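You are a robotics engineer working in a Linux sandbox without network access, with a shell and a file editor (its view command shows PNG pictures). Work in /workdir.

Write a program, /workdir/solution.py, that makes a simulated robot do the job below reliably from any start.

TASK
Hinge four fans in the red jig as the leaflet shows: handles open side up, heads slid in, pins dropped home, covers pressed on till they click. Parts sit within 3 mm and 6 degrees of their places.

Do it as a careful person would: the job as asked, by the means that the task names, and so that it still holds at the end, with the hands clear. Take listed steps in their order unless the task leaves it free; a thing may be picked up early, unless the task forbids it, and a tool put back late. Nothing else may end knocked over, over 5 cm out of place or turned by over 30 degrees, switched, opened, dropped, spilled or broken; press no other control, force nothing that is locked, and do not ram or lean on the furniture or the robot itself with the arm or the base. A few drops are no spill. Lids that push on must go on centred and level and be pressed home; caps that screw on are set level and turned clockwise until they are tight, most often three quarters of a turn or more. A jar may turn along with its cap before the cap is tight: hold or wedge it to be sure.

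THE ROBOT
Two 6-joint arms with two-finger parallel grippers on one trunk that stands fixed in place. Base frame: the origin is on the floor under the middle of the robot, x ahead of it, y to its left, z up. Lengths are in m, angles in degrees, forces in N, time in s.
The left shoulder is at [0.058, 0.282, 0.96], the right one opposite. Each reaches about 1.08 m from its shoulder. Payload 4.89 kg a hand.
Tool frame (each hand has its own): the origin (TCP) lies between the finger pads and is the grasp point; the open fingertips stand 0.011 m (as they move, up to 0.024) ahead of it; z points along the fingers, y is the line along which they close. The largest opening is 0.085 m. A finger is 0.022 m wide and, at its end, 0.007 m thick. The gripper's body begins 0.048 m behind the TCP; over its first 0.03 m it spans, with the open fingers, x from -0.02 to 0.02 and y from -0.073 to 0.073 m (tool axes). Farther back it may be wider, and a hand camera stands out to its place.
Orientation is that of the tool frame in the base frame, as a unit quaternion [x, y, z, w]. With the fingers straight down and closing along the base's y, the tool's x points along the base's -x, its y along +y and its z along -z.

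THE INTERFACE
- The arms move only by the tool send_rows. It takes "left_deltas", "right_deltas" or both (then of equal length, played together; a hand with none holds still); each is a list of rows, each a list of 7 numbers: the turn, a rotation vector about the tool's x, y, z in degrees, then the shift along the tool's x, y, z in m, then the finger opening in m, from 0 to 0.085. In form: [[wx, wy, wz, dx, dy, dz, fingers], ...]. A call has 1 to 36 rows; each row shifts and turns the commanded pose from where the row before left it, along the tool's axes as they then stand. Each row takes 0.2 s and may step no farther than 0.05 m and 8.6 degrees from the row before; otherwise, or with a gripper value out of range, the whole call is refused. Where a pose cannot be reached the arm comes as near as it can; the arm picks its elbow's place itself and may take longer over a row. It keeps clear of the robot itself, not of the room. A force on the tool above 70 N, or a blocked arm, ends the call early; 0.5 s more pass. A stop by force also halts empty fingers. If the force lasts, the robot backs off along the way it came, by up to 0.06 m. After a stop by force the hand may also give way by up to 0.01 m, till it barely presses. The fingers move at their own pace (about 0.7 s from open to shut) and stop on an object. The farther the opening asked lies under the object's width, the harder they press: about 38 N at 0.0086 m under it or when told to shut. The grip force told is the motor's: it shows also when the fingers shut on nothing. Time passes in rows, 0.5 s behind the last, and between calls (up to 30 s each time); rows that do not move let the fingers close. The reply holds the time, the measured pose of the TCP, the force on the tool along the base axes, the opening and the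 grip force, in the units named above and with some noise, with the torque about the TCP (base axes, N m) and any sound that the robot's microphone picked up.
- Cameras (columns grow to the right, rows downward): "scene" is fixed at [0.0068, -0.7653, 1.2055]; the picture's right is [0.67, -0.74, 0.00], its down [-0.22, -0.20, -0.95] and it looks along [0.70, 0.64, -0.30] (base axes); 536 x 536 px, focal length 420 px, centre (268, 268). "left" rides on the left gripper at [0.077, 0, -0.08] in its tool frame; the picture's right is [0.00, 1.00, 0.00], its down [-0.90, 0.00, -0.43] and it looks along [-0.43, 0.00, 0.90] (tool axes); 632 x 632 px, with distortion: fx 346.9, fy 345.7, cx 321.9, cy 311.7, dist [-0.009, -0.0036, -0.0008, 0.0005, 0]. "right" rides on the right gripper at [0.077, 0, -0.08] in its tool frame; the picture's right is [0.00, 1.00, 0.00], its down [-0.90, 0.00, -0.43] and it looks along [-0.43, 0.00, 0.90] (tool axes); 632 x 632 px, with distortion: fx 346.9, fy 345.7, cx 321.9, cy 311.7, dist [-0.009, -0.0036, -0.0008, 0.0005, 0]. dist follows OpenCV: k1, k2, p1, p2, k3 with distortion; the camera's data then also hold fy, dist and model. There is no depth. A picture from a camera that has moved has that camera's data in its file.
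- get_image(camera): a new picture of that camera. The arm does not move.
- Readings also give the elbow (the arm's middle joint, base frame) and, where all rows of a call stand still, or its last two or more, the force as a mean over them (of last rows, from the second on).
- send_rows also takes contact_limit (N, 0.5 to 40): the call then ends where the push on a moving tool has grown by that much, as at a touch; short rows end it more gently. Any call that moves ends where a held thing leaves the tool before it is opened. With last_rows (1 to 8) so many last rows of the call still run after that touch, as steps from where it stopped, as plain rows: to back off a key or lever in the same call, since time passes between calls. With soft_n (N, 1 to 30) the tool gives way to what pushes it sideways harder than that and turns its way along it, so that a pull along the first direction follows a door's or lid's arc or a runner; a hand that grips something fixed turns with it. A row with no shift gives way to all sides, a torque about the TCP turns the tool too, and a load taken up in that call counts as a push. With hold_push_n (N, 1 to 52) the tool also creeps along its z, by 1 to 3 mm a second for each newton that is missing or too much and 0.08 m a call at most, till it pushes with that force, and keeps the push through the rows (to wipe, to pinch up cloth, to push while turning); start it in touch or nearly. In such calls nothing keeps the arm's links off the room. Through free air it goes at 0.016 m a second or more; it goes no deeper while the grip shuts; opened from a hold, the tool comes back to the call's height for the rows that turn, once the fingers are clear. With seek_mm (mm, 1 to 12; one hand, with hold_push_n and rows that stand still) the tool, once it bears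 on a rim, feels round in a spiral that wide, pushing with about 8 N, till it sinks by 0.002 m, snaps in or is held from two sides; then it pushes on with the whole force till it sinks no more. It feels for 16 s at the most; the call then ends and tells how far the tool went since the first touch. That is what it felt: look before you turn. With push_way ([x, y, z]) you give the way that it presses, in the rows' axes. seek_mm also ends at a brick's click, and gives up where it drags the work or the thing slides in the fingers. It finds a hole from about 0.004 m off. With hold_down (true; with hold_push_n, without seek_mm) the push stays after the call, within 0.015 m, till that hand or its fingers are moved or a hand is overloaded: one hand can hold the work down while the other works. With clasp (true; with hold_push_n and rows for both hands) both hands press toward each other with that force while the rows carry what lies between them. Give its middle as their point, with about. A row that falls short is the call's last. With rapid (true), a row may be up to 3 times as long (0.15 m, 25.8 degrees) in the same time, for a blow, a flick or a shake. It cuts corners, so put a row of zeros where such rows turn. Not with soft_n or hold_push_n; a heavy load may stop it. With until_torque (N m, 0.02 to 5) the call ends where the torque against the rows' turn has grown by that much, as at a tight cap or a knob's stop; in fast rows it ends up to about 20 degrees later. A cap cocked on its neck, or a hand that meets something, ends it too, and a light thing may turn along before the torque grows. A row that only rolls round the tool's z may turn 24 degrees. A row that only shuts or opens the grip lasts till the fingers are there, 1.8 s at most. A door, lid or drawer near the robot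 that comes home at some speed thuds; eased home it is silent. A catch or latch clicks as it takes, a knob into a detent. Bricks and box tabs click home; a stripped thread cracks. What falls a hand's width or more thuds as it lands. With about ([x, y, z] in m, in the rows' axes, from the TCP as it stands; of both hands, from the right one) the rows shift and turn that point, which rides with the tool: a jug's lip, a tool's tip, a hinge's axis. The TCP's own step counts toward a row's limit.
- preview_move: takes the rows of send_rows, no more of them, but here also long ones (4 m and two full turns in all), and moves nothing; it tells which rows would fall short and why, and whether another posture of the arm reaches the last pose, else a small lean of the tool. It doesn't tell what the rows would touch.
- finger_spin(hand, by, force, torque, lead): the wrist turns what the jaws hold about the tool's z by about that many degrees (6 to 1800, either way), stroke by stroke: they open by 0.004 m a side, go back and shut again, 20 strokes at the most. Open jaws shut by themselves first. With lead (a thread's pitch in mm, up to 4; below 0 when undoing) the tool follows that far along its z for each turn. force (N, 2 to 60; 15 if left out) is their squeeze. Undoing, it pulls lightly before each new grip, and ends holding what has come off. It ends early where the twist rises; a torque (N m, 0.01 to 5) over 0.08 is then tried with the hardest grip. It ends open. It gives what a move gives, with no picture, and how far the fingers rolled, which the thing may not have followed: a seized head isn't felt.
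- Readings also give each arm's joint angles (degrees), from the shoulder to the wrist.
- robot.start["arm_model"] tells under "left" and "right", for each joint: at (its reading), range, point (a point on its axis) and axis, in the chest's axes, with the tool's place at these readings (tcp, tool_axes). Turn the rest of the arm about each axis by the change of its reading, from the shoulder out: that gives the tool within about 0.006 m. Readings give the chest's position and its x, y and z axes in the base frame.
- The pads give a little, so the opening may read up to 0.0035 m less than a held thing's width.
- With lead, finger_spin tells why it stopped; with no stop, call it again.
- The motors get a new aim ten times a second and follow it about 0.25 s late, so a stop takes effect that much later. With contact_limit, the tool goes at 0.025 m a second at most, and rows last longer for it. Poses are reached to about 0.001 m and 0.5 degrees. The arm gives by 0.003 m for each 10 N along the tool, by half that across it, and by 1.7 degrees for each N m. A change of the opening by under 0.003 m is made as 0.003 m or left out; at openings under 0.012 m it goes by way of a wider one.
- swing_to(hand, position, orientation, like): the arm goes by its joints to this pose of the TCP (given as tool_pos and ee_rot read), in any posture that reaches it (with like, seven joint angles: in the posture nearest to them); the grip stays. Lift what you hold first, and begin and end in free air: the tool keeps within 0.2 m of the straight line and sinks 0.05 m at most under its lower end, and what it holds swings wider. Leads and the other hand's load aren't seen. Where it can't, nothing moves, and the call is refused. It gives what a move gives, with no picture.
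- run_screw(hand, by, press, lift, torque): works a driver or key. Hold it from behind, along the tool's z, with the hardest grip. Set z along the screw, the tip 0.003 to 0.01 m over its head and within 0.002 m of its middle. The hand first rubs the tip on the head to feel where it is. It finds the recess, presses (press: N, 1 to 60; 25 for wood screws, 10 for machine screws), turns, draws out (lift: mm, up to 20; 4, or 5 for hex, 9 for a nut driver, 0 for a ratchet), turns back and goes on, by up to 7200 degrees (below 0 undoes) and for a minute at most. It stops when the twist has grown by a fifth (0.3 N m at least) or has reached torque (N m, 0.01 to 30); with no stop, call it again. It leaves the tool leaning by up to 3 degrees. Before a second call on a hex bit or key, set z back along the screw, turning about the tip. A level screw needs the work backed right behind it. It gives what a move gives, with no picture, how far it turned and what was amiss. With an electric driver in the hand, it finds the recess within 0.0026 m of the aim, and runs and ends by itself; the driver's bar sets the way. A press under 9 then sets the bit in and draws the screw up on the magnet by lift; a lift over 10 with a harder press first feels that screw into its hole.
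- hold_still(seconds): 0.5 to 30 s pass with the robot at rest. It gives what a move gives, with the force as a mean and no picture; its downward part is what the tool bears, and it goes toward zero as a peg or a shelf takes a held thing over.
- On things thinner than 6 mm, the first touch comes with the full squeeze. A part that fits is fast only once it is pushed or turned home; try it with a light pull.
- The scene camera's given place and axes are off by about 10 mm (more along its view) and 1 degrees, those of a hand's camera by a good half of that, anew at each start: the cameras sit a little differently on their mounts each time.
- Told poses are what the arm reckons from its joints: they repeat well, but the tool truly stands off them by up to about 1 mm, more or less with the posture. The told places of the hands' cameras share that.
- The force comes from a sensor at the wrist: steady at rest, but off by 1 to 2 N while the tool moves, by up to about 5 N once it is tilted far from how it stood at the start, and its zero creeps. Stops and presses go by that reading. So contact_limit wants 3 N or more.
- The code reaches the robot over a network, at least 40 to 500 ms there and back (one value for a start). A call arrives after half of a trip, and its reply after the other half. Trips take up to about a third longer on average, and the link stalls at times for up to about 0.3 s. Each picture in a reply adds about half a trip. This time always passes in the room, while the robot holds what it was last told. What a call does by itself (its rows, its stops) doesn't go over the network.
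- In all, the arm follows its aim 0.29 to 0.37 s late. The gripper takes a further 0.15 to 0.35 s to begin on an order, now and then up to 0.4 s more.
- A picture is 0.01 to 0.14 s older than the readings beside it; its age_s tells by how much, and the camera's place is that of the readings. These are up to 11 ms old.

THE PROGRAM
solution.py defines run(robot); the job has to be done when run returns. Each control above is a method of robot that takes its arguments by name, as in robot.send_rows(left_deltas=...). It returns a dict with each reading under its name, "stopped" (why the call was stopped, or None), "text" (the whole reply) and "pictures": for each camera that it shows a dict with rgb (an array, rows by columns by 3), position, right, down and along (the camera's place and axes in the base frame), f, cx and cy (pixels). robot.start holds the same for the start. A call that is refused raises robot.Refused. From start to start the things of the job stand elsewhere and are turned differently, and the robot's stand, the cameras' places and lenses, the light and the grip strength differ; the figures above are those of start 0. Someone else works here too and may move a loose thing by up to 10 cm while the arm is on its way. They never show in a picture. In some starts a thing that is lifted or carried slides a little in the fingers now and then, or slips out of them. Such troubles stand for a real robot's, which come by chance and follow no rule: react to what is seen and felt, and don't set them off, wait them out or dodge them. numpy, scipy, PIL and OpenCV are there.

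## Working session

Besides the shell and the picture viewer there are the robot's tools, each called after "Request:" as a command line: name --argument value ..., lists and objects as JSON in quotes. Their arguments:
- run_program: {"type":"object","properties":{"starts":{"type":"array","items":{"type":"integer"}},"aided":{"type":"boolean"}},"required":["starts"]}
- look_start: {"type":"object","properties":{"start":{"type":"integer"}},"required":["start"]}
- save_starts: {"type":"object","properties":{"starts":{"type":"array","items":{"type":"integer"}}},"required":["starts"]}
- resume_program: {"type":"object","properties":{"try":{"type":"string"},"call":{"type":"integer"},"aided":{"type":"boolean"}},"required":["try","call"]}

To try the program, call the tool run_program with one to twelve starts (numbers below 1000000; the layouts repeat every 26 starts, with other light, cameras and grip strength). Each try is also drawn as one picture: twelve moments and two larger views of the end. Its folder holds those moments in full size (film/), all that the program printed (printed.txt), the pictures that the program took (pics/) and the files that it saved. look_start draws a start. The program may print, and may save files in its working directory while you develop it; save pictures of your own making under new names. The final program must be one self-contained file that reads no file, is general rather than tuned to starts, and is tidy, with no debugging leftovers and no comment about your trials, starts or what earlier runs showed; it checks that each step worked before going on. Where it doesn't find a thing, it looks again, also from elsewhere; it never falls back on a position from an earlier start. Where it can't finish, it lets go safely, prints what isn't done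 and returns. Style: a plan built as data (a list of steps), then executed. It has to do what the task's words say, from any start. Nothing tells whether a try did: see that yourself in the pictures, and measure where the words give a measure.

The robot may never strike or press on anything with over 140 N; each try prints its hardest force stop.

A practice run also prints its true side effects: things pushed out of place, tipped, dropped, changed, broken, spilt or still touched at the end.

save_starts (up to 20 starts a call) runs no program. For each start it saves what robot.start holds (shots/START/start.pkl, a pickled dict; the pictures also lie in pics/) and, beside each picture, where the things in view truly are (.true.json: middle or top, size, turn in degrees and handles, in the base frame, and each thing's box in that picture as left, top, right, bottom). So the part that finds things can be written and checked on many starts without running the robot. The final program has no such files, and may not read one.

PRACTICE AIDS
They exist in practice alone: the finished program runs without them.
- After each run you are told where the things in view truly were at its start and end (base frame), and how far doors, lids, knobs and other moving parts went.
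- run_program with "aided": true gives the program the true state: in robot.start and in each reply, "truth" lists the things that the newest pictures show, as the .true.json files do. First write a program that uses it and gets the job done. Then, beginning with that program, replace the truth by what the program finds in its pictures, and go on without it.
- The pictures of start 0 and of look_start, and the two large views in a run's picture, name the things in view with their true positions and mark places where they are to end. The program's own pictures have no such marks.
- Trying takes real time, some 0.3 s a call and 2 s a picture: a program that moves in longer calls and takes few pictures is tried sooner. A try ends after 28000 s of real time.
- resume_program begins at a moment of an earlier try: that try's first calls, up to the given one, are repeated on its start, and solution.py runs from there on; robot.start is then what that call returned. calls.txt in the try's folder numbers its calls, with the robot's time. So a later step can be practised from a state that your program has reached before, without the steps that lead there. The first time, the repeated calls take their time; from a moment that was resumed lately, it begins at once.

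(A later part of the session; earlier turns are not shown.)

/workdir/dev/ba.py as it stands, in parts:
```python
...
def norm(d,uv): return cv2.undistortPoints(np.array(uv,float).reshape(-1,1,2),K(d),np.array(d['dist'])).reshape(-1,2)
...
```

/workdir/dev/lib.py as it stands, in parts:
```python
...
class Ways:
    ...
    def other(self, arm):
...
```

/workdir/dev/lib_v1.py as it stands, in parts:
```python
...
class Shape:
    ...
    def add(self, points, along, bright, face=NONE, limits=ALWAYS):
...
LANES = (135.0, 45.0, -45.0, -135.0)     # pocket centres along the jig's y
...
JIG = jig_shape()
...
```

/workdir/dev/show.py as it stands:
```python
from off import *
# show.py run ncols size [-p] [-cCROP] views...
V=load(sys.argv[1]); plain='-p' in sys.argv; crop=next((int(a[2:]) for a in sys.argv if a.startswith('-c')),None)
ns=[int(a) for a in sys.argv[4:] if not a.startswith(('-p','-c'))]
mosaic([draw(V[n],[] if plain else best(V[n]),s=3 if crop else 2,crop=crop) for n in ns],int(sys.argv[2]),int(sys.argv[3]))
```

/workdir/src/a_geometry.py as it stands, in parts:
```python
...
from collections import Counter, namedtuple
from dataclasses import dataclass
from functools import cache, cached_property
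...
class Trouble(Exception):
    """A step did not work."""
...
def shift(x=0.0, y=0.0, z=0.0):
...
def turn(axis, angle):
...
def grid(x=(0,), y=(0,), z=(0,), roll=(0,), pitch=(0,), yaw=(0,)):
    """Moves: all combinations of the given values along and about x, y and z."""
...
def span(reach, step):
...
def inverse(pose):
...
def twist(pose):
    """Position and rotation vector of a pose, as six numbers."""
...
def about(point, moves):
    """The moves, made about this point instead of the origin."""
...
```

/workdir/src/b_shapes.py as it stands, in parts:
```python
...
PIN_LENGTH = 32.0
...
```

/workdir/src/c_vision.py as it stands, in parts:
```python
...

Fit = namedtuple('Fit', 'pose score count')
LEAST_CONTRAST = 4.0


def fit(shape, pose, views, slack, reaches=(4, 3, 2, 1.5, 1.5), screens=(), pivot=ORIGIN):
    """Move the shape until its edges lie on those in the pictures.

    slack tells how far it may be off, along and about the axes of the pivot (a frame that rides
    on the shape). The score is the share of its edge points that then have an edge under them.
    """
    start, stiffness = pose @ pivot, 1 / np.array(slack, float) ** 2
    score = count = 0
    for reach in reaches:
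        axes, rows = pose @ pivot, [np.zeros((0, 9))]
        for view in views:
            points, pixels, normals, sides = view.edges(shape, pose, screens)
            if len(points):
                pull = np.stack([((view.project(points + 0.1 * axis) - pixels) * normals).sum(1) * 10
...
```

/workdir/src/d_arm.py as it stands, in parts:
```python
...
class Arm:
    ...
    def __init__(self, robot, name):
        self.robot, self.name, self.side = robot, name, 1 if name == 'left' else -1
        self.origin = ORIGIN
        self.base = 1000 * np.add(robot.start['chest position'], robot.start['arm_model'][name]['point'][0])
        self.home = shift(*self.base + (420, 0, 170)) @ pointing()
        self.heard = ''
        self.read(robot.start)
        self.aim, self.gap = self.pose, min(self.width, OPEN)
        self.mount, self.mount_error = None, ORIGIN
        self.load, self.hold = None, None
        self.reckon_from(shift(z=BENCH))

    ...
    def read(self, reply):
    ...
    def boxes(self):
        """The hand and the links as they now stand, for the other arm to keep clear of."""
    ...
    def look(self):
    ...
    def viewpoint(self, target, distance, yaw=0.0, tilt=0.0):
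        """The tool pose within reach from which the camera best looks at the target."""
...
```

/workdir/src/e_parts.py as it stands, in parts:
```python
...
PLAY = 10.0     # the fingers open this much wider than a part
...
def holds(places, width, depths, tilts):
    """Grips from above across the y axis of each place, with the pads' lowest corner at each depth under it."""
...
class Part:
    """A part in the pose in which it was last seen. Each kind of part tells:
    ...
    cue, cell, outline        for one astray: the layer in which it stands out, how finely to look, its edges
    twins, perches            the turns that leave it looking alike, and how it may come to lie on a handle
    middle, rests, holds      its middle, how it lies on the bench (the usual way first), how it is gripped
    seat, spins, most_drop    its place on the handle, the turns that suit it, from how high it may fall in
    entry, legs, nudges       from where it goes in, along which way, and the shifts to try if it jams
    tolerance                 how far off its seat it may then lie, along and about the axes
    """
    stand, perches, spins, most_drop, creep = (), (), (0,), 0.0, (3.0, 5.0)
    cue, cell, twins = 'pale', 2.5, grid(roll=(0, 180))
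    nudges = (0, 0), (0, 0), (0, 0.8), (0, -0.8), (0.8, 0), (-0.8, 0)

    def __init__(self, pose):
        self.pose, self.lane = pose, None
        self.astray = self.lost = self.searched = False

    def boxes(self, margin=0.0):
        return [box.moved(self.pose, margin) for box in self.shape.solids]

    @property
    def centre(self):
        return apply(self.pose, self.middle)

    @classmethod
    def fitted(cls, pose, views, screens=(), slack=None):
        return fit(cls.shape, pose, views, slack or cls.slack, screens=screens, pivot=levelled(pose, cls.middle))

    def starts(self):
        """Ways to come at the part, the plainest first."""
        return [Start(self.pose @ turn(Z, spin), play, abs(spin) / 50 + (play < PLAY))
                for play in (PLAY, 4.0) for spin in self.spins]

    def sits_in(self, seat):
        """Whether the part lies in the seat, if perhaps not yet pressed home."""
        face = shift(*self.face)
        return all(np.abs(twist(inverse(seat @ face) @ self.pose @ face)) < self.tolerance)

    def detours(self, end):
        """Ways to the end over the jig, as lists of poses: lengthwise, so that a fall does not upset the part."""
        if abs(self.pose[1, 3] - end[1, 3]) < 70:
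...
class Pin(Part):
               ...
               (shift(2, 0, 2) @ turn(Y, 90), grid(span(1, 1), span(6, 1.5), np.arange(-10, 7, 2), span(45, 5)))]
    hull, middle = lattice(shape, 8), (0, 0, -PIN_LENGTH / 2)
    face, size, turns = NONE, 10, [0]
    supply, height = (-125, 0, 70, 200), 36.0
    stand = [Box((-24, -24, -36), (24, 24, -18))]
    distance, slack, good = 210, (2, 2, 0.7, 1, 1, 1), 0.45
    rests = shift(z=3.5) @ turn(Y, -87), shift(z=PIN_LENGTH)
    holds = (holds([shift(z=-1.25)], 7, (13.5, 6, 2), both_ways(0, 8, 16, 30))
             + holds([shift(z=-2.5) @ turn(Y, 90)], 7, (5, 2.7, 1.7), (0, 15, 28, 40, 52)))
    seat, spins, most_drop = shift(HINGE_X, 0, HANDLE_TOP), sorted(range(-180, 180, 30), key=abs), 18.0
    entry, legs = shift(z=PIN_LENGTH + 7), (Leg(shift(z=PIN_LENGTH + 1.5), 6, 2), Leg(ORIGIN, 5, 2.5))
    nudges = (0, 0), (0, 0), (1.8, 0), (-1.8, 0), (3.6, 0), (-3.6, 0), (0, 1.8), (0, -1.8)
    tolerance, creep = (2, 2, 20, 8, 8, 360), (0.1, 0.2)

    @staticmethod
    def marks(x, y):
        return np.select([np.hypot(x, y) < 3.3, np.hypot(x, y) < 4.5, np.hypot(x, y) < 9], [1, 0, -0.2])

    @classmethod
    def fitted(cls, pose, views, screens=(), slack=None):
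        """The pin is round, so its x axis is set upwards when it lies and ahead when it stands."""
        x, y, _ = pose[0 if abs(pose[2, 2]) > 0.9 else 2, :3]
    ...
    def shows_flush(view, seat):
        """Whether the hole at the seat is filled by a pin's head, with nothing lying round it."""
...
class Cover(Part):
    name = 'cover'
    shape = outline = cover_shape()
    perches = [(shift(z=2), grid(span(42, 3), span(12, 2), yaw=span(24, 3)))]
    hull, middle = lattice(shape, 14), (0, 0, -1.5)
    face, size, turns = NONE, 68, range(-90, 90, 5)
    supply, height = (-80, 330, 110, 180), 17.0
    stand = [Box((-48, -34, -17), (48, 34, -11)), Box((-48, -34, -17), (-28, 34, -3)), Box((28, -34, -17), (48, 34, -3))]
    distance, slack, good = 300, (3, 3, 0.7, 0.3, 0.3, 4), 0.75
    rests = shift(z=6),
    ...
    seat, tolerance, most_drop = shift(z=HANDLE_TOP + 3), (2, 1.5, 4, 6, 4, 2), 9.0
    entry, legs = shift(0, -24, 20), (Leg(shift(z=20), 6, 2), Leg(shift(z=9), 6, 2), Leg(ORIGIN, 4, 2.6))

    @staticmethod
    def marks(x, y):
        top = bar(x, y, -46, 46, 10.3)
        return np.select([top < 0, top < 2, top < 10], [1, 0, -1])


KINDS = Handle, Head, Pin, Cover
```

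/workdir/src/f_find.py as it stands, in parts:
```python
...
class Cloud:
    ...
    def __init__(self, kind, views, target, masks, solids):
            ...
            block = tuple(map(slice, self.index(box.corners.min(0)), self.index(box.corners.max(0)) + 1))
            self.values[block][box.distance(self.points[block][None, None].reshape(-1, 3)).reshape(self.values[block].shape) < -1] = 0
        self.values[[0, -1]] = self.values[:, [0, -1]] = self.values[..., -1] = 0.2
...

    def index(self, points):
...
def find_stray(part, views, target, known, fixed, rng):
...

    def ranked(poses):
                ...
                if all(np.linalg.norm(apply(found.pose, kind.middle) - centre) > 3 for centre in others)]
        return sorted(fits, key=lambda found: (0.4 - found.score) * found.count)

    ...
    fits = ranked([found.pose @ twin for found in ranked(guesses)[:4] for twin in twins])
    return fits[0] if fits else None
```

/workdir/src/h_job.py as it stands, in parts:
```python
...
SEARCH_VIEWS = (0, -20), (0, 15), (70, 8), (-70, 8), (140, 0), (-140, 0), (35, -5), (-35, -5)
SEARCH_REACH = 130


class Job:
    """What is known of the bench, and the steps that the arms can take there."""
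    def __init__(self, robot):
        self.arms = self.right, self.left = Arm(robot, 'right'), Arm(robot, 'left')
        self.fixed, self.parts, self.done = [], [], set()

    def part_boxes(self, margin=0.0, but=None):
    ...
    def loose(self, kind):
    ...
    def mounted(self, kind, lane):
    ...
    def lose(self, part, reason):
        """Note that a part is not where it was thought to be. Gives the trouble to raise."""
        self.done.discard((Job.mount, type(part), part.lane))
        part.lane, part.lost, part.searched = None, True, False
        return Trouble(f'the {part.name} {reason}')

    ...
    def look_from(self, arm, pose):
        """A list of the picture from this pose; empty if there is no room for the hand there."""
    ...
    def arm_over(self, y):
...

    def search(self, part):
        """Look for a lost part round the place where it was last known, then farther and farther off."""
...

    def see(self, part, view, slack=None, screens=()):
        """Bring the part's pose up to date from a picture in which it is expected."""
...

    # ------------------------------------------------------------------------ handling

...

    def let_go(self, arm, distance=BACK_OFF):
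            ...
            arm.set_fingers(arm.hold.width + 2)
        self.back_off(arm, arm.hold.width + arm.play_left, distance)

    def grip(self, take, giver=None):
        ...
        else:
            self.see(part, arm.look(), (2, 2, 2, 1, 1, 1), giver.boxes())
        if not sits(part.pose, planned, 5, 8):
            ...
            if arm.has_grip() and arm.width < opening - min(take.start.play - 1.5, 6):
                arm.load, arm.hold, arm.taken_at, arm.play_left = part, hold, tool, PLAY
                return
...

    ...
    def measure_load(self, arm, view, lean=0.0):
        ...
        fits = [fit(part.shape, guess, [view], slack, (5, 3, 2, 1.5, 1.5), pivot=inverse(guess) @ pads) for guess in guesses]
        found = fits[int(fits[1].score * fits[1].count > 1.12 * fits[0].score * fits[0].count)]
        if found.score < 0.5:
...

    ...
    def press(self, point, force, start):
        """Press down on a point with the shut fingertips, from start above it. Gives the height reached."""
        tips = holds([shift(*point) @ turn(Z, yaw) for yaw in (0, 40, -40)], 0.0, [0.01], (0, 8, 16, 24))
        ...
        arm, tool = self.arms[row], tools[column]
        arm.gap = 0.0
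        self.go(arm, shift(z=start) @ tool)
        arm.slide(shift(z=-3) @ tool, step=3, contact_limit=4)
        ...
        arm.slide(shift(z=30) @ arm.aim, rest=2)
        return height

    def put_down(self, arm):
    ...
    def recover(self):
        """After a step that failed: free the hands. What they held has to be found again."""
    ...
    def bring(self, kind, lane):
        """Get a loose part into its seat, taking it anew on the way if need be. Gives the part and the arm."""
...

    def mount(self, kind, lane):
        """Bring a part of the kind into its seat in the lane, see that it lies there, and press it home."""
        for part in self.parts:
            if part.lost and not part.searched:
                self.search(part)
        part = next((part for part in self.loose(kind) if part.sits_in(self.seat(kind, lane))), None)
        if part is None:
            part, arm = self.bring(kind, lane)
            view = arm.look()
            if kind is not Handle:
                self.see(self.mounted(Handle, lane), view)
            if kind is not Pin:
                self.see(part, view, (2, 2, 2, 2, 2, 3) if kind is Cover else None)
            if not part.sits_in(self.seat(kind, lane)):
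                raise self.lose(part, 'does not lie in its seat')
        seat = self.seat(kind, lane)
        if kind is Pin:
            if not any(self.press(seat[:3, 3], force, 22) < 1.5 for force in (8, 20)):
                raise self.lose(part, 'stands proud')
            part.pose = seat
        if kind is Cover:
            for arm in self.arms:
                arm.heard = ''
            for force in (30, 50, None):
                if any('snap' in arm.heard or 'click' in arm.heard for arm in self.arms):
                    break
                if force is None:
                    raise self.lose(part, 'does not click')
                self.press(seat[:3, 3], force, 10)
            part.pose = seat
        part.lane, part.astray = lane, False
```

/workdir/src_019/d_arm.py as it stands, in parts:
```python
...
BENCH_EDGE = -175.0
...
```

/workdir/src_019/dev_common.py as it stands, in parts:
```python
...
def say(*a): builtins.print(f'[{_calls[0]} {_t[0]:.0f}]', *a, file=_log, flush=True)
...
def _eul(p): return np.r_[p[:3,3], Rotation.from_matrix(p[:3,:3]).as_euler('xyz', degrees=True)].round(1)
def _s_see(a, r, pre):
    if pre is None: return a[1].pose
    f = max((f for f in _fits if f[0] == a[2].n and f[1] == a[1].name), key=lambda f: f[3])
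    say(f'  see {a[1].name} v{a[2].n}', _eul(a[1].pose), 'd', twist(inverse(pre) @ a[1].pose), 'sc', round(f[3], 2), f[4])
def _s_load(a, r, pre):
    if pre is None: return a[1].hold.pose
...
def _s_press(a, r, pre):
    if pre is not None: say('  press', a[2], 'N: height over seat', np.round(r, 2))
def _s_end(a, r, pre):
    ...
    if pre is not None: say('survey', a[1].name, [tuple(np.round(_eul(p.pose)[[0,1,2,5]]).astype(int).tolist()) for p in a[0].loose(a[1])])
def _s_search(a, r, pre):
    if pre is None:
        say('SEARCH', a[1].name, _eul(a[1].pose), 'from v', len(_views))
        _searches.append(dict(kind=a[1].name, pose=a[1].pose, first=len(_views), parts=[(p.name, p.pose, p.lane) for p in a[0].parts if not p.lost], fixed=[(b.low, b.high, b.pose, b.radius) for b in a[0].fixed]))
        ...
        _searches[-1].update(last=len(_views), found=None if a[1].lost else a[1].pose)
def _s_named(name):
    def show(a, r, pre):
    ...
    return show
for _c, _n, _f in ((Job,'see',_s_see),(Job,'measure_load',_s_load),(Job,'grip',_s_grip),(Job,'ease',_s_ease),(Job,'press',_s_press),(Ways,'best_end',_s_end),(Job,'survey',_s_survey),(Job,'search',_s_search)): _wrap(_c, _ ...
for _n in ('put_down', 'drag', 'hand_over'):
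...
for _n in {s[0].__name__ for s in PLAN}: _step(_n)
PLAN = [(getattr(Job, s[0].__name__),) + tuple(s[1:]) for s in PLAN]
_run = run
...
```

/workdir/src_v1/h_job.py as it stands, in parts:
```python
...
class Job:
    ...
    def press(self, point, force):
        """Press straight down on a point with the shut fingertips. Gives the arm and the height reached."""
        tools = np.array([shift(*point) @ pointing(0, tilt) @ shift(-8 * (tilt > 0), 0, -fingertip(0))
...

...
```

```bash
cd /workdir; cat > dev/ed.py <<'E'
def sub(f,a,b,n=1):
    s=open(f'/workdir/src/{f}').read(); assert a in s,(f,a); open(f'/workdir/src/{f}','w').write(s.replace(a,b,n))
def cut(f,a,b,new):
    s=open(f'/workdir/src/{f}').read(); i=s.index(a); j=s.index(b,i) if b else len(s); open(f'/workdir/src/{f}','w').write(s[:i]+new+s[j:])
E
grep -h "press" runs/018_start24/out.txt runs/019_start[78]/out.txt | awk '{print $4,$NF}' | tr '\n' ';'; grep -h heard runs/01[89]*/out.txt | sed 's/.*heard/heard/;s/ at \[.*//' | sort | uniq -c | sort -rn | head
cd dev; python3 - <<'E'
from ed import *
sub('c_vision.py',"Fit = namedtuple('Fit', 'pose score count')\nLEAST_CONTRAST = 4.0\n",'''class Fit(namedtuple('Fit', 'pose score count')):
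    """A pose, the share of the shape's edge points that have an edge under them, and how many points show."""

    @property
    def merit(self):
        return (self.score - 0.4) * self.count


LEAST_CONTRAST = 4.0
''')
sub('c_vision.py','''    slack tells how far it may be off, along and about the axes of the pivot (a frame that rides
    on the shape). The score is the share of its edge points that then have an edge under them.
''','''    slack tells how far it may be off, along and about the axes of the pivot, a frame that rides on the shape.
''')
sub('f_find.py',"key=lambda found: (0.4 - found.score) * found.count)","key=lambda found: -found.merit)")
sub('f_find.py',"    return fits[0] if fits else None","    return fits[0].pose if fits and fits[0].score > kind.good and fits[0].count > 70 else None")
sub('f_find.py',"self.points[block][None, None].reshape","self.points[block].reshape")
sub('e_parts.py',"        self.astray = self.lost = self.searched = False\n","        self.astray, self.lost, self.searches = False, False, 0\n")
sub('e_parts.py','''    def starts(self):
        """Beyond''','''    @classmethod
    def fitted(cls, pose, views, screens=(), slack=None):
        """It is taken to lie the other way up only where the pictures clearly say so."""
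        same, over = (super(Handle, cls).fitted(pose @ twin, views, screens, slack)
                      for twin in about(cls.middle, Part.twins))
        return over if over.score > same.score - 0.03 and over.merit > same.merit + 12 * len(views) else same

    def starts(self):
        """Beyond''')
sub('d_arm.py',"        self.load, self.hold = None, None\n","        self.load, self.hold, self.taken_at = None, None, None\n")
sub('h_job.py',"SEARCH_REACH = 130\n","")
sub('h_job.py',"""        self.done.discard((Job.mount, type(part), part.lane))
        part.lane, part.lost, part.searched = None, True, False
""","""        self.done -= {step for step in self.done if step[1:] == (type(part), part.lane)}
        part.lane, part.lost, part.searches = None, True, 0
""")
cut('h_job.py',"    def search(self","    # ------------------------------------------------------------------------ handling",'''    def see(self, part, *views, slack=None, screens=()):
        """Bring the part's pose up to date from pictures in which it is expected."""
        found = part.fitted(part.pose, views, self.part_boxes(0.5, part) + JIG.screens + list(screens), slack)
        if found.score > 0.8 * part.good:
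            part.pose = found.pose
        elif found.count >= 20 * len(views):
            raise self.lose(part, 'is not where it was')

    def see_seated(self, part, lane, *views):
        self.see(part, *views, slack=part.seated_slack)
        if not part.sits_in(self.seat(type(part), lane)):
            raise self.lose(part, 'does not lie in its seat')

    def look_round(self, target, distance):
        """Look at a place from several sides: note which parts are gone from there, and find those that are lost."""
        arm, views = self.arm_over(target[1]), []
        for yaw, tilt in SEARCH_VIEWS:
            if len(views) < 5:
                views += self.look_from(arm, arm.viewpoint(target, distance, yaw, tilt))
        if len(views) < 3:
            return
        nearest_first = sorted(self.parts, key=lambda part: np.linalg.norm(part.centre - target))
        for part in nearest_first:
            if not part.lost and np.linalg.norm(part.centre - target) < 0.55 * distance:
                with suppress(Trouble):
                    if part.lane is None:
                        self.see(part, *views)
                    elif not self.mounted(Pin, part.lane):
                        self.see_seated(part, part.lane, *views)
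        for kind in KINDS * 2:
            for part in [part for part in nearest_first if part.lost and isinstance(part, kind)]:
                known = [other for other in self.parts if not other.lost]
                pose = find_stray(part, views, target, known, self.fixed, self.random)
                if pose is None:
                    break
                part.pose, part.lost, part.astray = part.plainest(pose), False, True

    def search(self, part):
        """Look for a lost part round the place where it was last known, then farther and farther off."""
        step, last = 100 * part.cell, part.centre[:2]
        places = product(np.arange(BENCH_EDGE + step / 2, 230, step), span(500, step))
        part.searches += 1
        for x, y in [last] + sorted(places, key=lambda place: np.linalg.norm(place - last)):
            if part.lost:
                self.look_round(np.array([max(x, BENCH_EDGE + 50), y, 15]), part.distance)

    def find_lost(self, kind):
        """Search for every part that is lost, and once more for one of this kind if no other is left."""
        while parts := [part for part in self.parts
                        if part.lost and part.searches < 1 + (isinstance(part, kind) and not self.loose(kind))]:
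            self.search(parts[0])

''')
sub('h_job.py',"self.fixed, self.parts, self.done = [], [], set()\n","self.fixed, self.parts, self.done, self.clicked = [], [], set(), set()\n        self.random = np.random.default_rng(0)\n")
sub('h_job.py',"self.see(part, arm.look(), (2, 2, 2, 1, 1, 1), giver.boxes())","self.see(part, arm.look(), slack=(2, 2, 2, 1, 1, 1), screens=giver.boxes())")
sub('h_job.py',"arm.hold.width + arm.play_left","arm.hold.width + PLAY")
sub('h_job.py',"arm.load, arm.hold, arm.taken_at, arm.play_left = part, hold, tool, PLAY","arm.load, arm.hold, arm.taken_at = part, hold, tool")
sub('h_job.py',"fits[1].score * fits[1].count > 1.12 * fits[0].score * fits[0].count","fits[1].score * fits[1].count > 1.12 * fits[0].score * fits[0].count")
cut('h_job.py',"    def mount(self",None,'''    def mount(self, kind, lane):
        """Bring a part of the kind into its seat in the lane, unless one has fallen there, and see that it lies well."""
        self.find_lost(kind)
        seat = self.seat(kind, lane)
        part = next((part for part in self.loose(kind) if part.sits_in(seat)), None)
        if part is None:
            part, arm = self.bring(kind, lane)
            if kind is not Pin:
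                view = arm.look()
                if kind is not Handle:
                    self.see(self.mounted(Handle, lane), view)
                self.see_seated(part, lane, view)
        part.lane, part.astray = lane, False

    def press_home(self, kind, lane):
        """Press a pin until it is flush, or a cover until it clicks."""
        part, seat = self.mounted(kind, lane), self.seat(kind, lane)
        if part is None:
            raise Trouble(f'no {kind.name} lies in the lane')
        for force in kind.forces:
            arm, height = self.press(seat[:3, 3], force, kind.press_from)
            if kind is Pin:
                view = arm.look()
                self.see(self.mounted(Handle, lane), view)
                home = height < 1.5 and Pin.shows_flush(view, self.seat(kind, lane))
            else:
                home = 'snap' in arm.heard or 'click' in arm.heard
            if home:
                part.pose = seat
                return
        raise self.lose(part, 'does not go home')


''')
sub('h_job.py',"        return height\n","        return arm, height\n")
sub('h_job.py',"Gives the height reached.","Gives the arm and the height reached.")
sub('h_job.py',"        arm.gap = 0.0\n","        arm.gap, arm.heard = 0.0, ''\n")
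sub('h_job.py',", self.done, self.clicked = [], [], set(), set()",", self.done = [], [], set()")
sub('a_geometry.py',"from dataclasses","from contextlib import suppress\nfrom dataclasses")
sub('e_parts.py',"    cue, cell, twins = 'pale', 2.5, grid(roll=(0, 180))\n","    cue, cell, twins, seated_slack = 'pale', 2.5, grid(roll=(0, 180)), None\n")
sub('e_parts.py',"    tolerance, creep = (2, 2, 20, 8, 8, 360), (0.1, 0.2)\n","    tolerance, creep, forces, press_from = (2, 2, 20, 8, 8, 360), (0.1, 0.2), (8, 20), 22\n")
sub('e_parts.py',"    entry, legs = shift(0, -24, 20)","    seated_slack, forces, press_from = (2, 2, 2, 2, 2, 3), (30, 50), 10\n    entry, legs = shift(0, -24, 20)")
sub('e_parts.py','''    def starts(self):
        """Ways to come''','''    def plainest(self, pose):
        """Of the poses that are the same for such a part, the one to go by."""
        return pose

    def starts(self):
        """Ways to come''')
sub('e_parts.py','''    @classmethod
    def fitted(cls, pose, views, screens=(), slack=None):
        """The pin is round, so its x axis is set upwards when it lies and ahead when it stands."""
        x, y, _ = pose[0 if abs(pose[2, 2]) > 0.9 else 2, :3]
        return super().fitted(pose @ turn(Z, np.degrees(np.arctan2(y, x))), views, screens, slack)
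''','''    def plainest(self, pose):
        """The pin is round, so its x axis is set upwards when it lies and ahead when it stands."""
        x, y, _ = pose[0 if abs(pose[2, 2]) > 0.9 else 2, :3]
        return pose @ turn(Z, np.degrees(np.arctan2(y, x)))
''')
sub('e_parts.py','''        return np.select([top < 0, top < 2, top < 10], [1, 0, -1])
''','''        return np.select([top < 0, top < 2, top < 10], [1, 0, -1])

    def plainest(self, pose):
        return pose @ turn(Z, 180 * (pose[:3, 0] @ self.pose[:3, 0] < 0))
''')
cut('i_run.py','PLAN = [',None,'''LOOKING = [
    (Job.find_jig,),
    (Job.measure_jig, 'right'), (Job.survey, Pin), (Job.survey, Head),
    (Job.measure_jig, 'left'), (Job.survey, Cover), (Job.survey, Handle),
]
MOUNTING = [
    *[(Job.mount, Handle, lane) for lane in LANES[::-1]],
    *[(Job.mount, Head, lane) for lane in LANES],
    *[(action, Pin, lane) for lane in LANES for action in (Job.mount, Job.press_home)],
    *[(action, Cover, lane) for lane in LANES[::-1] for action in (Job.mount, Job.press_home)],
]
PLAN = LOOKING + MOUNTING + [(Job.park,)]
TRIES = 6


def run(robot):
    """Take the first step that is not done and has a try to spare, until none is left. Mount nothing unseen."""
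    job, tries, reasons = Job(robot), Counter(), {}
    while steps := [step for step in PLAN if step not in job.done and tries[step] < TRIES
                    and (step not in MOUNTING or job.done >= set(LOOKING))]:
        step = action, *arguments = steps[0]
        tries[step] += 1
        try:
            action(job, *arguments)
            job.done.add(step)
        except (Trouble, robot.Refused) as trouble:
            reasons[step] = trouble
            job.recover()
    for step in PLAN:
        if step not in job.done:
            print('Not done:', *[getattr(word, '__name__', word) for word in step], '-', reasons.get(step, 'not reached'))


''')
# dev hooks
sub('dev_common.py',"""    f = max((f for f in _fits if f[0] == a[2].n and f[1] == a[1].name), key=lambda f: f[3])
    say(f'  see {a[1].name} v{a[2].n}', _eul(a[1].pose), 'd', twist(inverse(pre) @ a[1].pose), 'sc', round(f[3], 2), f[4])
""","""    f = _last[0]
    if len(a) == 3: say(f'  see {a[1].name} v{a[2].n}', _eul(a[1].pose), 'd', twist(inverse(pre) @ a[1].pose), 'sc', round(f.score, 2), f.count)
_last = [None]
def _hook_fitted(k):
    old = k.fitted
    def new(*a, **kw): _last[0] = old(*a, **kw); return _last[0]
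    return staticmethod(new)
_hooks = {k: _hook_fitted(k) for k in KINDS}
for _k in KINDS: _k.fitted = _hooks[_k]
def _s_lose(a, r, pre):
    if pre is None: say('  LOSE', a[1].name, a[1].lane, _eul(a[1].pose), a[2], _last[0] and (round(float(_last[0].score), 2), int(_last[0].count)))
_find = find_stray
def find_stray(part, views, target, known, fixed, rng):
    r = _find(part, views, target, known, fixed, rng)
    _searches.append(dict(kind=part.name, pose=part.pose, target=target, first=views[0].n, last=views[-1].n + 1, found=r, parts=[(p.name, p.pose, p.lane) for p in known], fixed=[(b.low, b.high, b.pose, b.radius) for b in fixed]))
    say('  FOUND' if r is not None else '  no', part.name, f'v{views[0].n}-{views[-1].n}', target.round(), '' if r is None else _eul(part.plainest(r)))
    return r
""")
cut('dev_common.py','def _s_search','def _s_named','''def _s_search(a, r, pre):
    if pre is None: say('SEARCH', a[1].name, _eul(a[1].pose), 'from v', len(_views))
''')
sub('dev_common.py',"(Job,'search',_s_search))","(Job,'search',_s_search),(Job,'lose',_s_lose))")
sub('dev_common.py',"np.round(r, 2))","np.round(r[1], 2))")
sub('dev_common.py',"PLAN = [(getattr(Job, s[0].__name__),) + tuple(s[1:]) for s in PLAN]","PLAN, LOOKING, MOUNTING = ([(getattr(Job, s[0].__name__),) + tuple(s[1:]) for s in p] for p in (PLAN, LOOKING, MOUNTING))")
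E
cd ..; ./build.sh common; grep -n "Refused" -r dev/lib_v1.py | head -3
```

```text
8 -0.49;8 -0.3;8 -0.01;8 -0.1;30 -0.74;30 -0.7;30 -0.95;30 -0.88;8 -0.23;30 -0.68;30 -0.75;8 -0.12;8 -0.31;30 -0.76;30 -0.87;30 0.07;     17 heard: snap
1903 solution.py
```

```bash
cd /workdir/dev; python3 - <<'E'
from ed import *
sub('h_job.py','''        while parts := [part for part in self.parts
                        if part.lost and part.searches < 1 + (isinstance(part, kind) and not self.loose(kind))]:
            self.search(parts[0])
''','''        for part in self.parts * 2:
            if part.lost and part.searches < 1 + (isinstance(part, kind) and not self.loose(kind)):
                self.search(part)
''')
sub('e_parts.py',"(5, 2.7, 1.7), (0, 15, 28, 40, 52)))","(5, 2.7, 1.7), (0, 15, 28, 40, 52))\n             + holds(grid(y=(0, 7.5, -7.5), z=[-16], pitch=[90]) @ turn(Z, 90), PIN_LENGTH, [2], [0]))")
E
cd ..; ./build.sh common; cat > dev/sm.sh <<'E'
#!/bin/bash
# sm.sh run-prefix: the eventful lines of each run
for r in /workdir/runs/$1*; do echo "== ${r##*/} $(tail -1 $r/out.txt)"; grep -E "TROUBLE|LOSE|FOUND|  no |END|HAND_|PUT_|DRAG|EMUL|Error|force on the tool rose|blocked" $r/out.txt | grep -v "not ready" | sed 's/  */ /g' | cut -c1-${W:-140} | head -${N:-30}; done
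E
chmod +x dev/sm.sh
```

```text
1904 solution.py
```

Request:
run_program --starts '[1,2,14,15]'

```text
start 1: the program ran to its end; ended at 771 s after 309 calls; force stops 0; side effects: none; picture: runs/020_start1/film.png
truly, at the start (base frame, m): open fan handle middle [0.911, 0.05, 0.779], turned 0.0 degrees; loose fan head middle [0.819, -0.448, 0.792], turned 12.0 degrees; hinge pin middle [0.689, -0.178, 0.78], turned -100.0 degrees; open fan handle middle [0.877, 0.112, 0.779], turned 29.0 degrees; loose fan head middle [0.941, -0.422, 0.792], turned 12.0 degrees; hinge pin middle [0.682, -0.217, 0.78], turned -100.0 degrees; open fan handle middle [1.063, 0.175, 0.779], turned -111.0 degrees; loose fan head middle [0.838, -0.536, 0.792], turned 12.0 degrees; hinge pin middle [0.675, -0.257, 0.78], turned -100.0 degrees; open fan handle middle [0.926, 0.266, 0.779], turned -121.0 degrees; loose fan head middle [0.96, -0.51, 0.792], turned 12.0 degrees; hinge pin middle [0.668, -0.296, 0.78], turned -100.0 degrees; grey handle cover middle [0.733, 0.069, 0.774], turned 1.0 degrees; grey handle cover middle [0.732, 0.12, 0.774], turned 1.0 degrees; grey handle cover middle [0.731, 0.171, 0.774], turned 1.0 degrees; grey handle cover middle [0.731, 0.222, 0.774], turned 0.0 degrees
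truly, at the end (base frame, m): open fan handle middle [0.809, -0.305, 0.794], turned 0.0 degrees; loose fan head middle [0.886, -0.129, 0.794], turned 0.0 degrees; open fan handle middle [0.809, -0.125, 0.794], turned 0.0 degrees; loose fan head middle [0.886, -0.04, 0.794], turned 0.0 degrees; open fan handle middle [1.063, 0.175, 0.779], turned -111.0 degrees; loose fan head middle [0.838, -0.536, 0.792], turned 12.0 degrees; hinge pin middle [0.675, -0.257, 0.78], turned -100.0 degrees; open fan handle middle [0.809, -0.035, 0.794], turned 0.0 degrees; loose fan head middle [0.886, -0.309, 0.794], turned 0.0 degrees; grey handle cover middle [0.809, -0.305, 0.814], turned 0.0 degrees; grey handle cover middle [0.809, -0.125, 0.814], turned 0.0 degrees; grey handle cover middle [0.809, -0.035, 0.814], turned 0.0 degrees; grey handle cover middle [0.731, 0.222, 0.774], turned 0.0 degrees; spray bottle middle [0.82, 0.45, 0.895], turned -90.0 degrees
truly, parts that move: kitchen scale tare button slides from 0 (shut) to 2 (open) mm: -0 at the start, -0 to -0 on the way, -0 at the end; spray bottle trigger turns from 0 (shut) to 20 (open) degrees: -0 at the start, -0 to -0 on the way, -0 at the end
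Not done: mount Handle -45.0 - no loose handle is within reach
Not done: mount Head -45.0 - the lane is not ready for it
Not done: mount Pin -45.0 - the lane is not ready for it
Not done: press_home Pin -45.0 - the lane is not ready for it
Not done: mount Cover -45.0 - the lane is not ready for it
Not done: press_home Cover -45.0 - the lane is not ready for it

start 2: the program ran to its end; ended at 1003 s after 424 calls; force stops 0; side effects: none; picture: runs/020_start2/film.png
truly, at the start (base frame, m): open fan handle middle [0.834, 0.192, 0.779], turned 82.0 degrees; loose fan head middle [0.797, -0.489, 0.792], turned 4.0 degrees; hinge pin middle [0.71, -0.187, 0.78], turned -91.0 degrees; open fan handle middle [0.907, 0.085, 0.779], turned 22.0 degrees; loose fan head middle [0.922, -0.48, 0.792], turned 4.0 degrees; hinge pin middle [0.709, -0.227, 0.78], turned -91.0 degrees; open fan handle middle [0.817, 0.009, 0.779], turned -179.0 degrees; loose fan head middle [0.804, -0.579, 0.792], turned 4.0 degrees; hinge pin middle [0.708, -0.267, 0.78], turned -91.0 degrees; open fan handle middle [1.037, 0.175, 0.779], turned -83.0 degrees; loose fan head middle [0.929, -0.569, 0.792], turned 4.0 degrees; hinge pin middle [0.707, -0.307, 0.78], turned -91.0 degrees; grey handle cover middle [0.746, 0.056, 0.774], turned 5.0 degrees; grey handle cover middle [0.741, 0.106, 0.774], turned 5.0 degrees; grey handle cover middle [0.737, 0.157, 0.774], turned 5.0 degrees; grey handle cover middle [0.732, 0.208, 0.774], turned 4.0 degrees
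truly, at the end (base frame, m): open fan handle middle [0.809, -0.175, 0.794], turned 0.0 degrees; loose fan head middle [0.886, -0.18, 0.794], turned 0.0 degrees; open fan handle middle [0.809, -0.265, 0.794], turned 0.0 degrees; loose fan head middle [0.886, -0.09, 0.794], turned 0.0 degrees; open fan handle middle [0.809, -0.355, 0.794], turned 0.0 degrees; loose fan head middle [0.886, -0.36, 0.794], turned 0.0 degrees; open fan handle middle [0.809, -0.085, 0.794], turned 0.0 degrees; loose fan head middle [0.886, -0.269, 0.794], turned 0.0 degrees; grey handle cover middle [0.809, -0.355, 0.814], turned 0.0 degrees; grey handle cover middle [0.809, -0.265, 0.814], turned 0.0 degrees; grey handle cover middle [0.809, -0.175, 0.814], turned 1.0 degrees; grey handle cover middle [0.809, -0.085, 0.814], turned 0.0 degrees; spray bottle middle [0.82, 0.4, 0.895], turned -90.0 degrees
truly, parts that move: kitchen scale tare button slides from 0 (shut) to 2 (open) mm: -0 at the start, -0 to -0 on the way, -0 at the end; spray bottle trigger turns from 0 (shut) to 20 (open) degrees: -0 at the start, -0 to -0 on the way, -0 at the end

start 14: the program ran to its end; ended at 925 s after 394 calls; force stops 0; side effects: none; picture: runs/020_start14/film.png
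truly, at the start (base frame, m): open fan handle middle [0.754, 0.353, 0.779], turned -29.0 degrees; loose fan head middle [0.804, -0.374, 0.792], turned -5.0 degrees; hinge pin middle [0.685, -0.068, 0.78], turned -91.0 degrees; open fan handle middle [0.898, 0.117, 0.779], turned -1.0 degrees; loose fan head middle [0.929, -0.385, 0.792], turned -5.0 degrees; hinge pin middle [0.684, -0.108, 0.78], turned -91.0 degrees; open fan handle middle [0.963, 0.192, 0.779], turned 179.0 degrees; loose fan head middle [0.797, -0.464, 0.792], turned -5.0 degrees; hinge pin middle [0.684, -0.148, 0.78], turned -91.0 degrees; open fan handle middle [1.052, 0.299, 0.779], turned -122.0 degrees; loose fan head middle [0.921, -0.475, 0.792], turned -5.0 degrees; hinge pin middle [0.683, -0.188, 0.78], turned -91.0 degrees; grey handle cover middle [0.755, 0.12, 0.774], turned 1.0 degrees; grey handle cover middle [0.754, 0.171, 0.774], turned 2.0 degrees; grey handle cover middle [0.753, 0.222, 0.774], turned 1.0 degrees; grey handle cover middle [0.752, 0.273, 0.774], turned 0.0 degrees
truly, at the end (base frame, m): open fan handle middle [0.809, -0.165, 0.794], turned 0.0 degrees; loose fan head middle [0.886, 0.01, 0.794], turned 0.0 degrees; open fan handle middle [0.809, -0.255, 0.794], turned 0.0 degrees; loose fan head middle [0.886, -0.08, 0.794], turned 0.0 degrees; open fan handle middle [0.809, -0.076, 0.794], turned 0.0 degrees; loose fan head middle [0.886, -0.169, 0.794], turned 0.0 degrees; open fan handle middle [0.809, 0.014, 0.794], turned 0.0 degrees; loose fan head middle [0.886, -0.26, 0.794], turned 0.0 degrees; grey handle cover middle [0.809, -0.255, 0.814], turned 0.0 degrees; grey handle cover middle [0.809, -0.165, 0.814], turned 1.0 degrees; grey handle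 cover middle [0.809, -0.076, 0.814], turned 0.0 degrees; grey handle cover middle [0.809, 0.014, 0.814], turned 0.0 degrees; spray bottle middle [0.82, 0.5, 0.895], turned -90.0 degrees
truly, parts that move: kitchen scale tare button slides from 0 (shut) to 2 (open) mm: -0 at the start, -0 to -0 on the way, -0 at the end; spray bottle trigger turns from 0 (shut) to 20 (open) degrees: -0 at the start, -0 to -0 on the way, -0 at the end

start 15: the program ran to its end; ended at 808 s after 377 calls; force stops 0; side effects: none; picture: runs/020_start15/film.png
truly, at the start (base frame, m): open fan handle middle [0.789, 0.201, 0.779], turned 94.0 degrees; loose fan head middle [0.772, -0.549, 0.792], turned -3.0 degrees; hinge pin middle [0.657, -0.281, 0.78], turned -93.0 degrees; open fan handle middle [0.817, 0.002, 0.779], turned 171.0 degrees; loose fan head middle [0.897, -0.555, 0.792], turned -3.0 degrees; hinge pin middle [0.655, -0.321, 0.78], turned -93.0 degrees; open fan handle middle [0.935, 0.092, 0.779], turned -77.0 degrees; loose fan head middle [0.768, -0.639, 0.792], turned -3.0 degrees; hinge pin middle [0.653, -0.361, 0.78], turned -93.0 degrees; open fan handle middle [0.828, 0.084, 0.779], turned -4.0 degrees; loose fan head middle [0.893, -0.645, 0.792], turned -3.0 degrees; hinge pin middle [0.652, -0.401, 0.78], turned -93.0 degrees; grey handle cover middle [0.674, -0.036, 0.774], turned -10.0 degrees; grey handle cover middle [0.682, 0.014, 0.774], turned -9.0 degrees; grey handle cover middle [0.69, 0.064, 0.774], turned -9.0 degrees; grey handle cover middle [0.699, 0.114, 0.774], turned -10.0 degrees
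truly, at the end (base frame, m): open fan handle middle [0.759, -0.225, 0.794], turned 0.0 degrees; loose fan head middle [0.836, -0.14, 0.794], turned 0.0 degrees; hinge pin middle [0.805, -0.135, 0.797], turned -115.0 degrees; open fan handle middle [0.759, -0.405, 0.794], turned 0.0 degrees; loose fan head middle [0.836, -0.23, 0.794], turned 0.0 degrees; hinge pin middle [0.805, -0.225, 0.797], turned -128.0 degrees; open fan handle middle [0.759, -0.135, 0.794], turned 0.0 degrees; loose fan head middle [0.836, -0.32, 0.794], turned 0.0 degrees; hinge pin middle [0.805, -0.315, 0.797], turned -113.0 degrees; open fan handle middle [0.759, -0.315, 0.794], turned 0.0 degrees; loose fan head middle [0.866, -0.428, 0.801], turned 9.0 degrees; hinge pin middle [0.652, -0.401, 0.78], turned -92.0 degrees; grey handle cover middle [0.759, -0.315, 0.814], turned 0.0 degrees; grey handle cover middle [0.759, -0.225, 0.814], turned 0.0 degrees; grey handle cover middle [0.759, -0.135, 0.814], turned 0.0 degrees; grey handle cover middle [0.699, 0.114, 0.774], turned -10.0 degrees
truly, parts that move: kitchen scale tare button slides from 0 (shut) to 2 (open) mm: -0 at the start, -0 to -0 on the way, -0 at the end; spray bottle trigger turns from 0 (shut) to 20 (open) degrees: -0 at the start, -0 to -0 on the way, -0 at the end
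Not done: mount Head -135.0 - no loose head is within reach
Not done: mount Pin -135.0 - the lane is not ready for it
Not done: press_home Pin -135.0 - the lane is not ready for it
Not done: mount Cover -135.0 - the lane is not ready for it
Not done: press_home Cover -135.0 - the lane is not ready for it
```

```bash
cd /workdir; dev/sm.sh 020 | uniq -f2; grep "survey handle" runs/020_start1/out.txt
```

```text
== 020_start1 [309 771] RESULT 26 of 32
[80 202] TROUBLE the right arm was held up: stopped in row 31 (right hand): the held thing left the tool; the commanded pose is now the meas
[80 202] LOSE handle None [ -1.5 -47.3 48.4 0.3 6.9 49.8] was let go (0.98, 124)
[92 234] FOUND handle v31-35 [ 0. -46. 15.] [ -0.2 -46.6 27.9 -0. 0. 71.6]
[92 234] TROUBLE no loose handle is within reach
[114 309] END ('spot', np.float64(7.1)) [ 20. 368. 0. 0. 0. 90.]
== 020_start14 [394 925] RESULT 32 of 32
[56 137] LOSE handle None [ 89.5 236.8 -1.2 -0. -0.1 -1.3] is not where it was (0.03, 75)
[56 137] TROUBLE the handle is not where it was
[69 179] FOUND handle v26-30 [ 89. 237. 15.] [ 71.3 284.6 -0.5 0.1 0. -6.3]
[111 289] END ('spot', np.float64(6.8)) [-61. 476. 0. 0. 0. 180.]
[140 352] END ('spot', np.float64(7.0)) [ 47. 368. 0. 0. 0. 120.]
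== 020_start15 [377 808] RESULT 27 of 32
[111 245] TROUBLE the left arm was held up: stopped in row 12 (left hand): the held thing left the tool; the commanded pose is now the measu
[111 245] LOSE handle None [ 32. 253.8 22.2 2.6 0.5 -87.3] was let go (0.97, 127)
[123 274] FOUND handle v39-43 [ 31. 254. 15.] [ 77. 292.3 10.8 90.5 0.1 -84.2]
[131 301] END ('meeting', np.float64(17.0)) [-11.5 230.1 150.4 40.6 -12. -26.3]
[131 301] HAND_OVER
[219 468] TROUBLE the right arm was held up: stopped in row 16 (right hand): the held thing left the tool; the commanded pose is now the mea
[219 468] LOSE head None [ 117.8 -140. 76.2 -0.1 0. -0.3] was let go (0.93, 105)
[231 495] FOUND head v67-71 [ 118. -140. 15.] [ 117.7 -155.7 41.3 -106.8 2.1 9. ]
[231 495] TROUBLE no loose head is within reach
[258 565] END None None
[258 565] TROUBLE the pin cannot be brought to the lane as it is held
[258 565] PUT_DOWN
[259 569] LOSE pin None [-104.5 -50.1 36.8 -2.6 0.2 -0.1] was let go (0.73, 22)
[272 597] FOUND pin v78-82 [-105. -51. 15.] [-103.7 -49.5 37.3 -4.2 0.7 -0.1]
== 020_start2 [424 1003] RESULT 32 of 32
[62 145] TROUBLE the handle did not come up with the hand
[62 145] LOSE handle None [ 7.3 228.5 30.3 -0.2 0.1 -179.3] was let go (1.0, 153)
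[77 188] FOUND handle v26-30 [ 7. 228. 15.] [ 7.1 226.5 -0.3 -0.1 -0.1 -179.1]
[82 210] LOSE handle None [ 7.1 226.5 -0.3 -0.1 -0.1 -179.1] is not where it was (0.0, 106)
[82 210] TROUBLE the handle is not where it was
[95 250] FOUND handle v32-36 [ 7. 226. 15.] [ 70. 263.3 -0.4 -0.1 -0.1 -177.5]
[117 317] LOSE handle None [ 98. 305.1 -0.3 0.1 -0. 22. ] is not where it was (0.5, 109)
[117 317] TROUBLE the handle is not where it was
[130 358] FOUND handle v42-46 [ 98. 305. 15.] [ 98.2 306.6 -0.3 0.3 -0.1 20.3]
[173 467] END ('spot', np.float64(6.7)) [ 47. 314. 0. 0. 0. 60.]
[48 115] STEP survey handle
[52 124] survey handle [(103, 219, 0, 0), (117, 436, 0, -121), (68, 282, 0, 29), (254, 345, 0, -110)]
```

```bash
cd /workdir; grep -B12 -A12 "END None" runs/020_start15/out.txt | cut -c1-170; grep -A3 "grip handle" runs/020_start2/out.txt | cut -c1-150 | sed -n 6,22p; cd dev; python3 show.py 020_start15 3 500 -c260 76 77 78
```

```text
[241 535]   load pin v74 d [ 0.    0.69  0.4  -0.05 -0.    0.03] sc [0.66, 0.66] w 6.7
[241 535]   see handle v74 [ -1.  135.6  14.9   0.1   0.    0.2] d [ 0.09  0.   -0.19 -0.01 -0.04  0.01] sc 0.97 88
[242 537]   ease left 0.35 [-0.47  0.37  0.3 ] F [-1.1  0.2  0.5]
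[243 538]   ease left -0.25 [-0.18  0.36 -0.26] F [-1.   0.5  0. ]
[246 543] STEP press_home pin 135.0
[248 549]     right STOP stopped in row 9 (right hand): touch at [ 44.78 135.71  78.15] F [-1.   1.   1.3] w 0.0
[250 553]   press 8 N: height over seat -0.38
[251 553]   see handle v75 [ -1.  135.4  14.8   0.1   0.    0.2] d [ 0.03 -0.11 -0.14 -0.   -0.02  0.06] sc 0.95 84
[251 553] STEP mount pin 45.0
[251 553]  grip pin right cost 1.4 at [-103.6  -51.1   36.    -0.2    0.3    0. ] start 0.0 10.0 hold 4 0.0 lean 8
[253 558]   see pin v76 [-103.9  -50.5   36.    -0.3    0.2    0. ] d [-0.3   0.53  0.01 -0.06 -0.07 -0.  ] sc 0.73 22
[258 565]   load pin v77 d [-0.01  0.    2.46 -2.65  0.01 -0.02] sc [0.92, 0.91] w 6.7
[258 565]   END None None
[258 565] TROUBLE the pin cannot be brought to the lane as it is held
[258 565]   PUT_DOWN
[259 569]     right STOP stopped in row 10 (right hand): touch at [-102.76  -50.11   45.34] F [-0.7  0.5  0.7] w 6.7
[259 569]   LOSE pin None [-104.5  -50.1   36.8   -2.6    0.2   -0.1] was let go (0.73, 22)
[262 573] STEP mount pin 45.0
[262 573] SEARCH pin [-104.5  -50.1   36.8   -2.6    0.2   -0.1] from v 78
[272 597]   FOUND pin v78-82 [-105.  -51.   15.] [-103.7  -49.5   37.3   -4.2    0.7   -0.1]
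[272 597]  grip pin right cost 1.4 at [-103.7  -49.5   37.3   -4.2    0.7   -0.1] start 0.0 10.0 hold 4 0.0 lean 10
[274 607]   see pin v83 [-104.4  -49.5   37.3   -4.2    0.6   -0. ] d [-0.65  0.03 -0.03 -0.02 -0.09 -0.  ] sc 0.77 22
[279 614]   load pin v84 d [-0.01  0.09  0.28 -0.11  0.    0.  ] sc [0.79, 0.76] w 6.7
[281 619]   load pin v85 d [-0.   -0.11 -0.06  0.06  0.   -0.  ] sc [0.66, 0.6] w 6.7
[281 619]   see handle v85 [-0.8 45.1 14.8 -0.1  0.  -0.2] d [ 0.12  0.02 -0.46  0.   -0.02  0.02] sc 0.94 90
[77 188]  grip handle right cost 1.0 at [   7.1  226.5   -0.3   -0.1   -0.1 -179.1] start 0.0 10.0 hold 54 0.0 lean 0
[82 210]   LOSE handle None [   7.1  226.5   -0.3   -0.1   -0.1 -179.1] is not where it was (0.0, 106)
[82 210] TROUBLE the handle is not where it was
[82 210] STEP mount handle -135.0
--
[95 250]  grip handle right cost 9.4 at [  70.   263.3   -0.4   -0.1   -0.1 -177.5] start 1.2 17.15 hold 28 3.7 lean 27
[99 272]   see handle v37 [  69.4  263.4    0.2   -0.    -0.  -177.4] d [ 0.63 -0.11  0.54  0.03  0.02  0.04] sc 0.92 130
[104 280]   load handle v38 d [ 0.35 -0.88  2.44 -1.22  0.02  0.11] sc [0.75, 0.76] w 21.3
[109 300]   load handle v39 d [-2.24  0.39 -2.01  0.52  3.57  0.15] sc [0.93, 0.93] w 20.7
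--
[114 308]  grip handle right cost 1.8 at [ 98.  305.1  -0.3   0.1  -0.   22. ] start 0.0 10.0 hold 58 0.0 lean 24
[117 317]   LOSE handle None [ 98.  305.1  -0.3   0.1  -0.   22. ] is not where it was (0.5, 109)
[117 317] TROUBLE the handle is not where it was
[117 317] STEP mount handle -45.0
--
[130 358]  grip handle right cost 1.8 at [ 98.2 306.6  -0.3   0.3  -0.1  20.3] start 0.0 10.0 hold 58 0.0 lean 24
[136 382]   see handle v47 [ 97.4 307.1   0.7   0.2  -0.   20.3] d [-0.58  0.79  1.01 -0.1   0.11  0.01] sc 1.0 125
```

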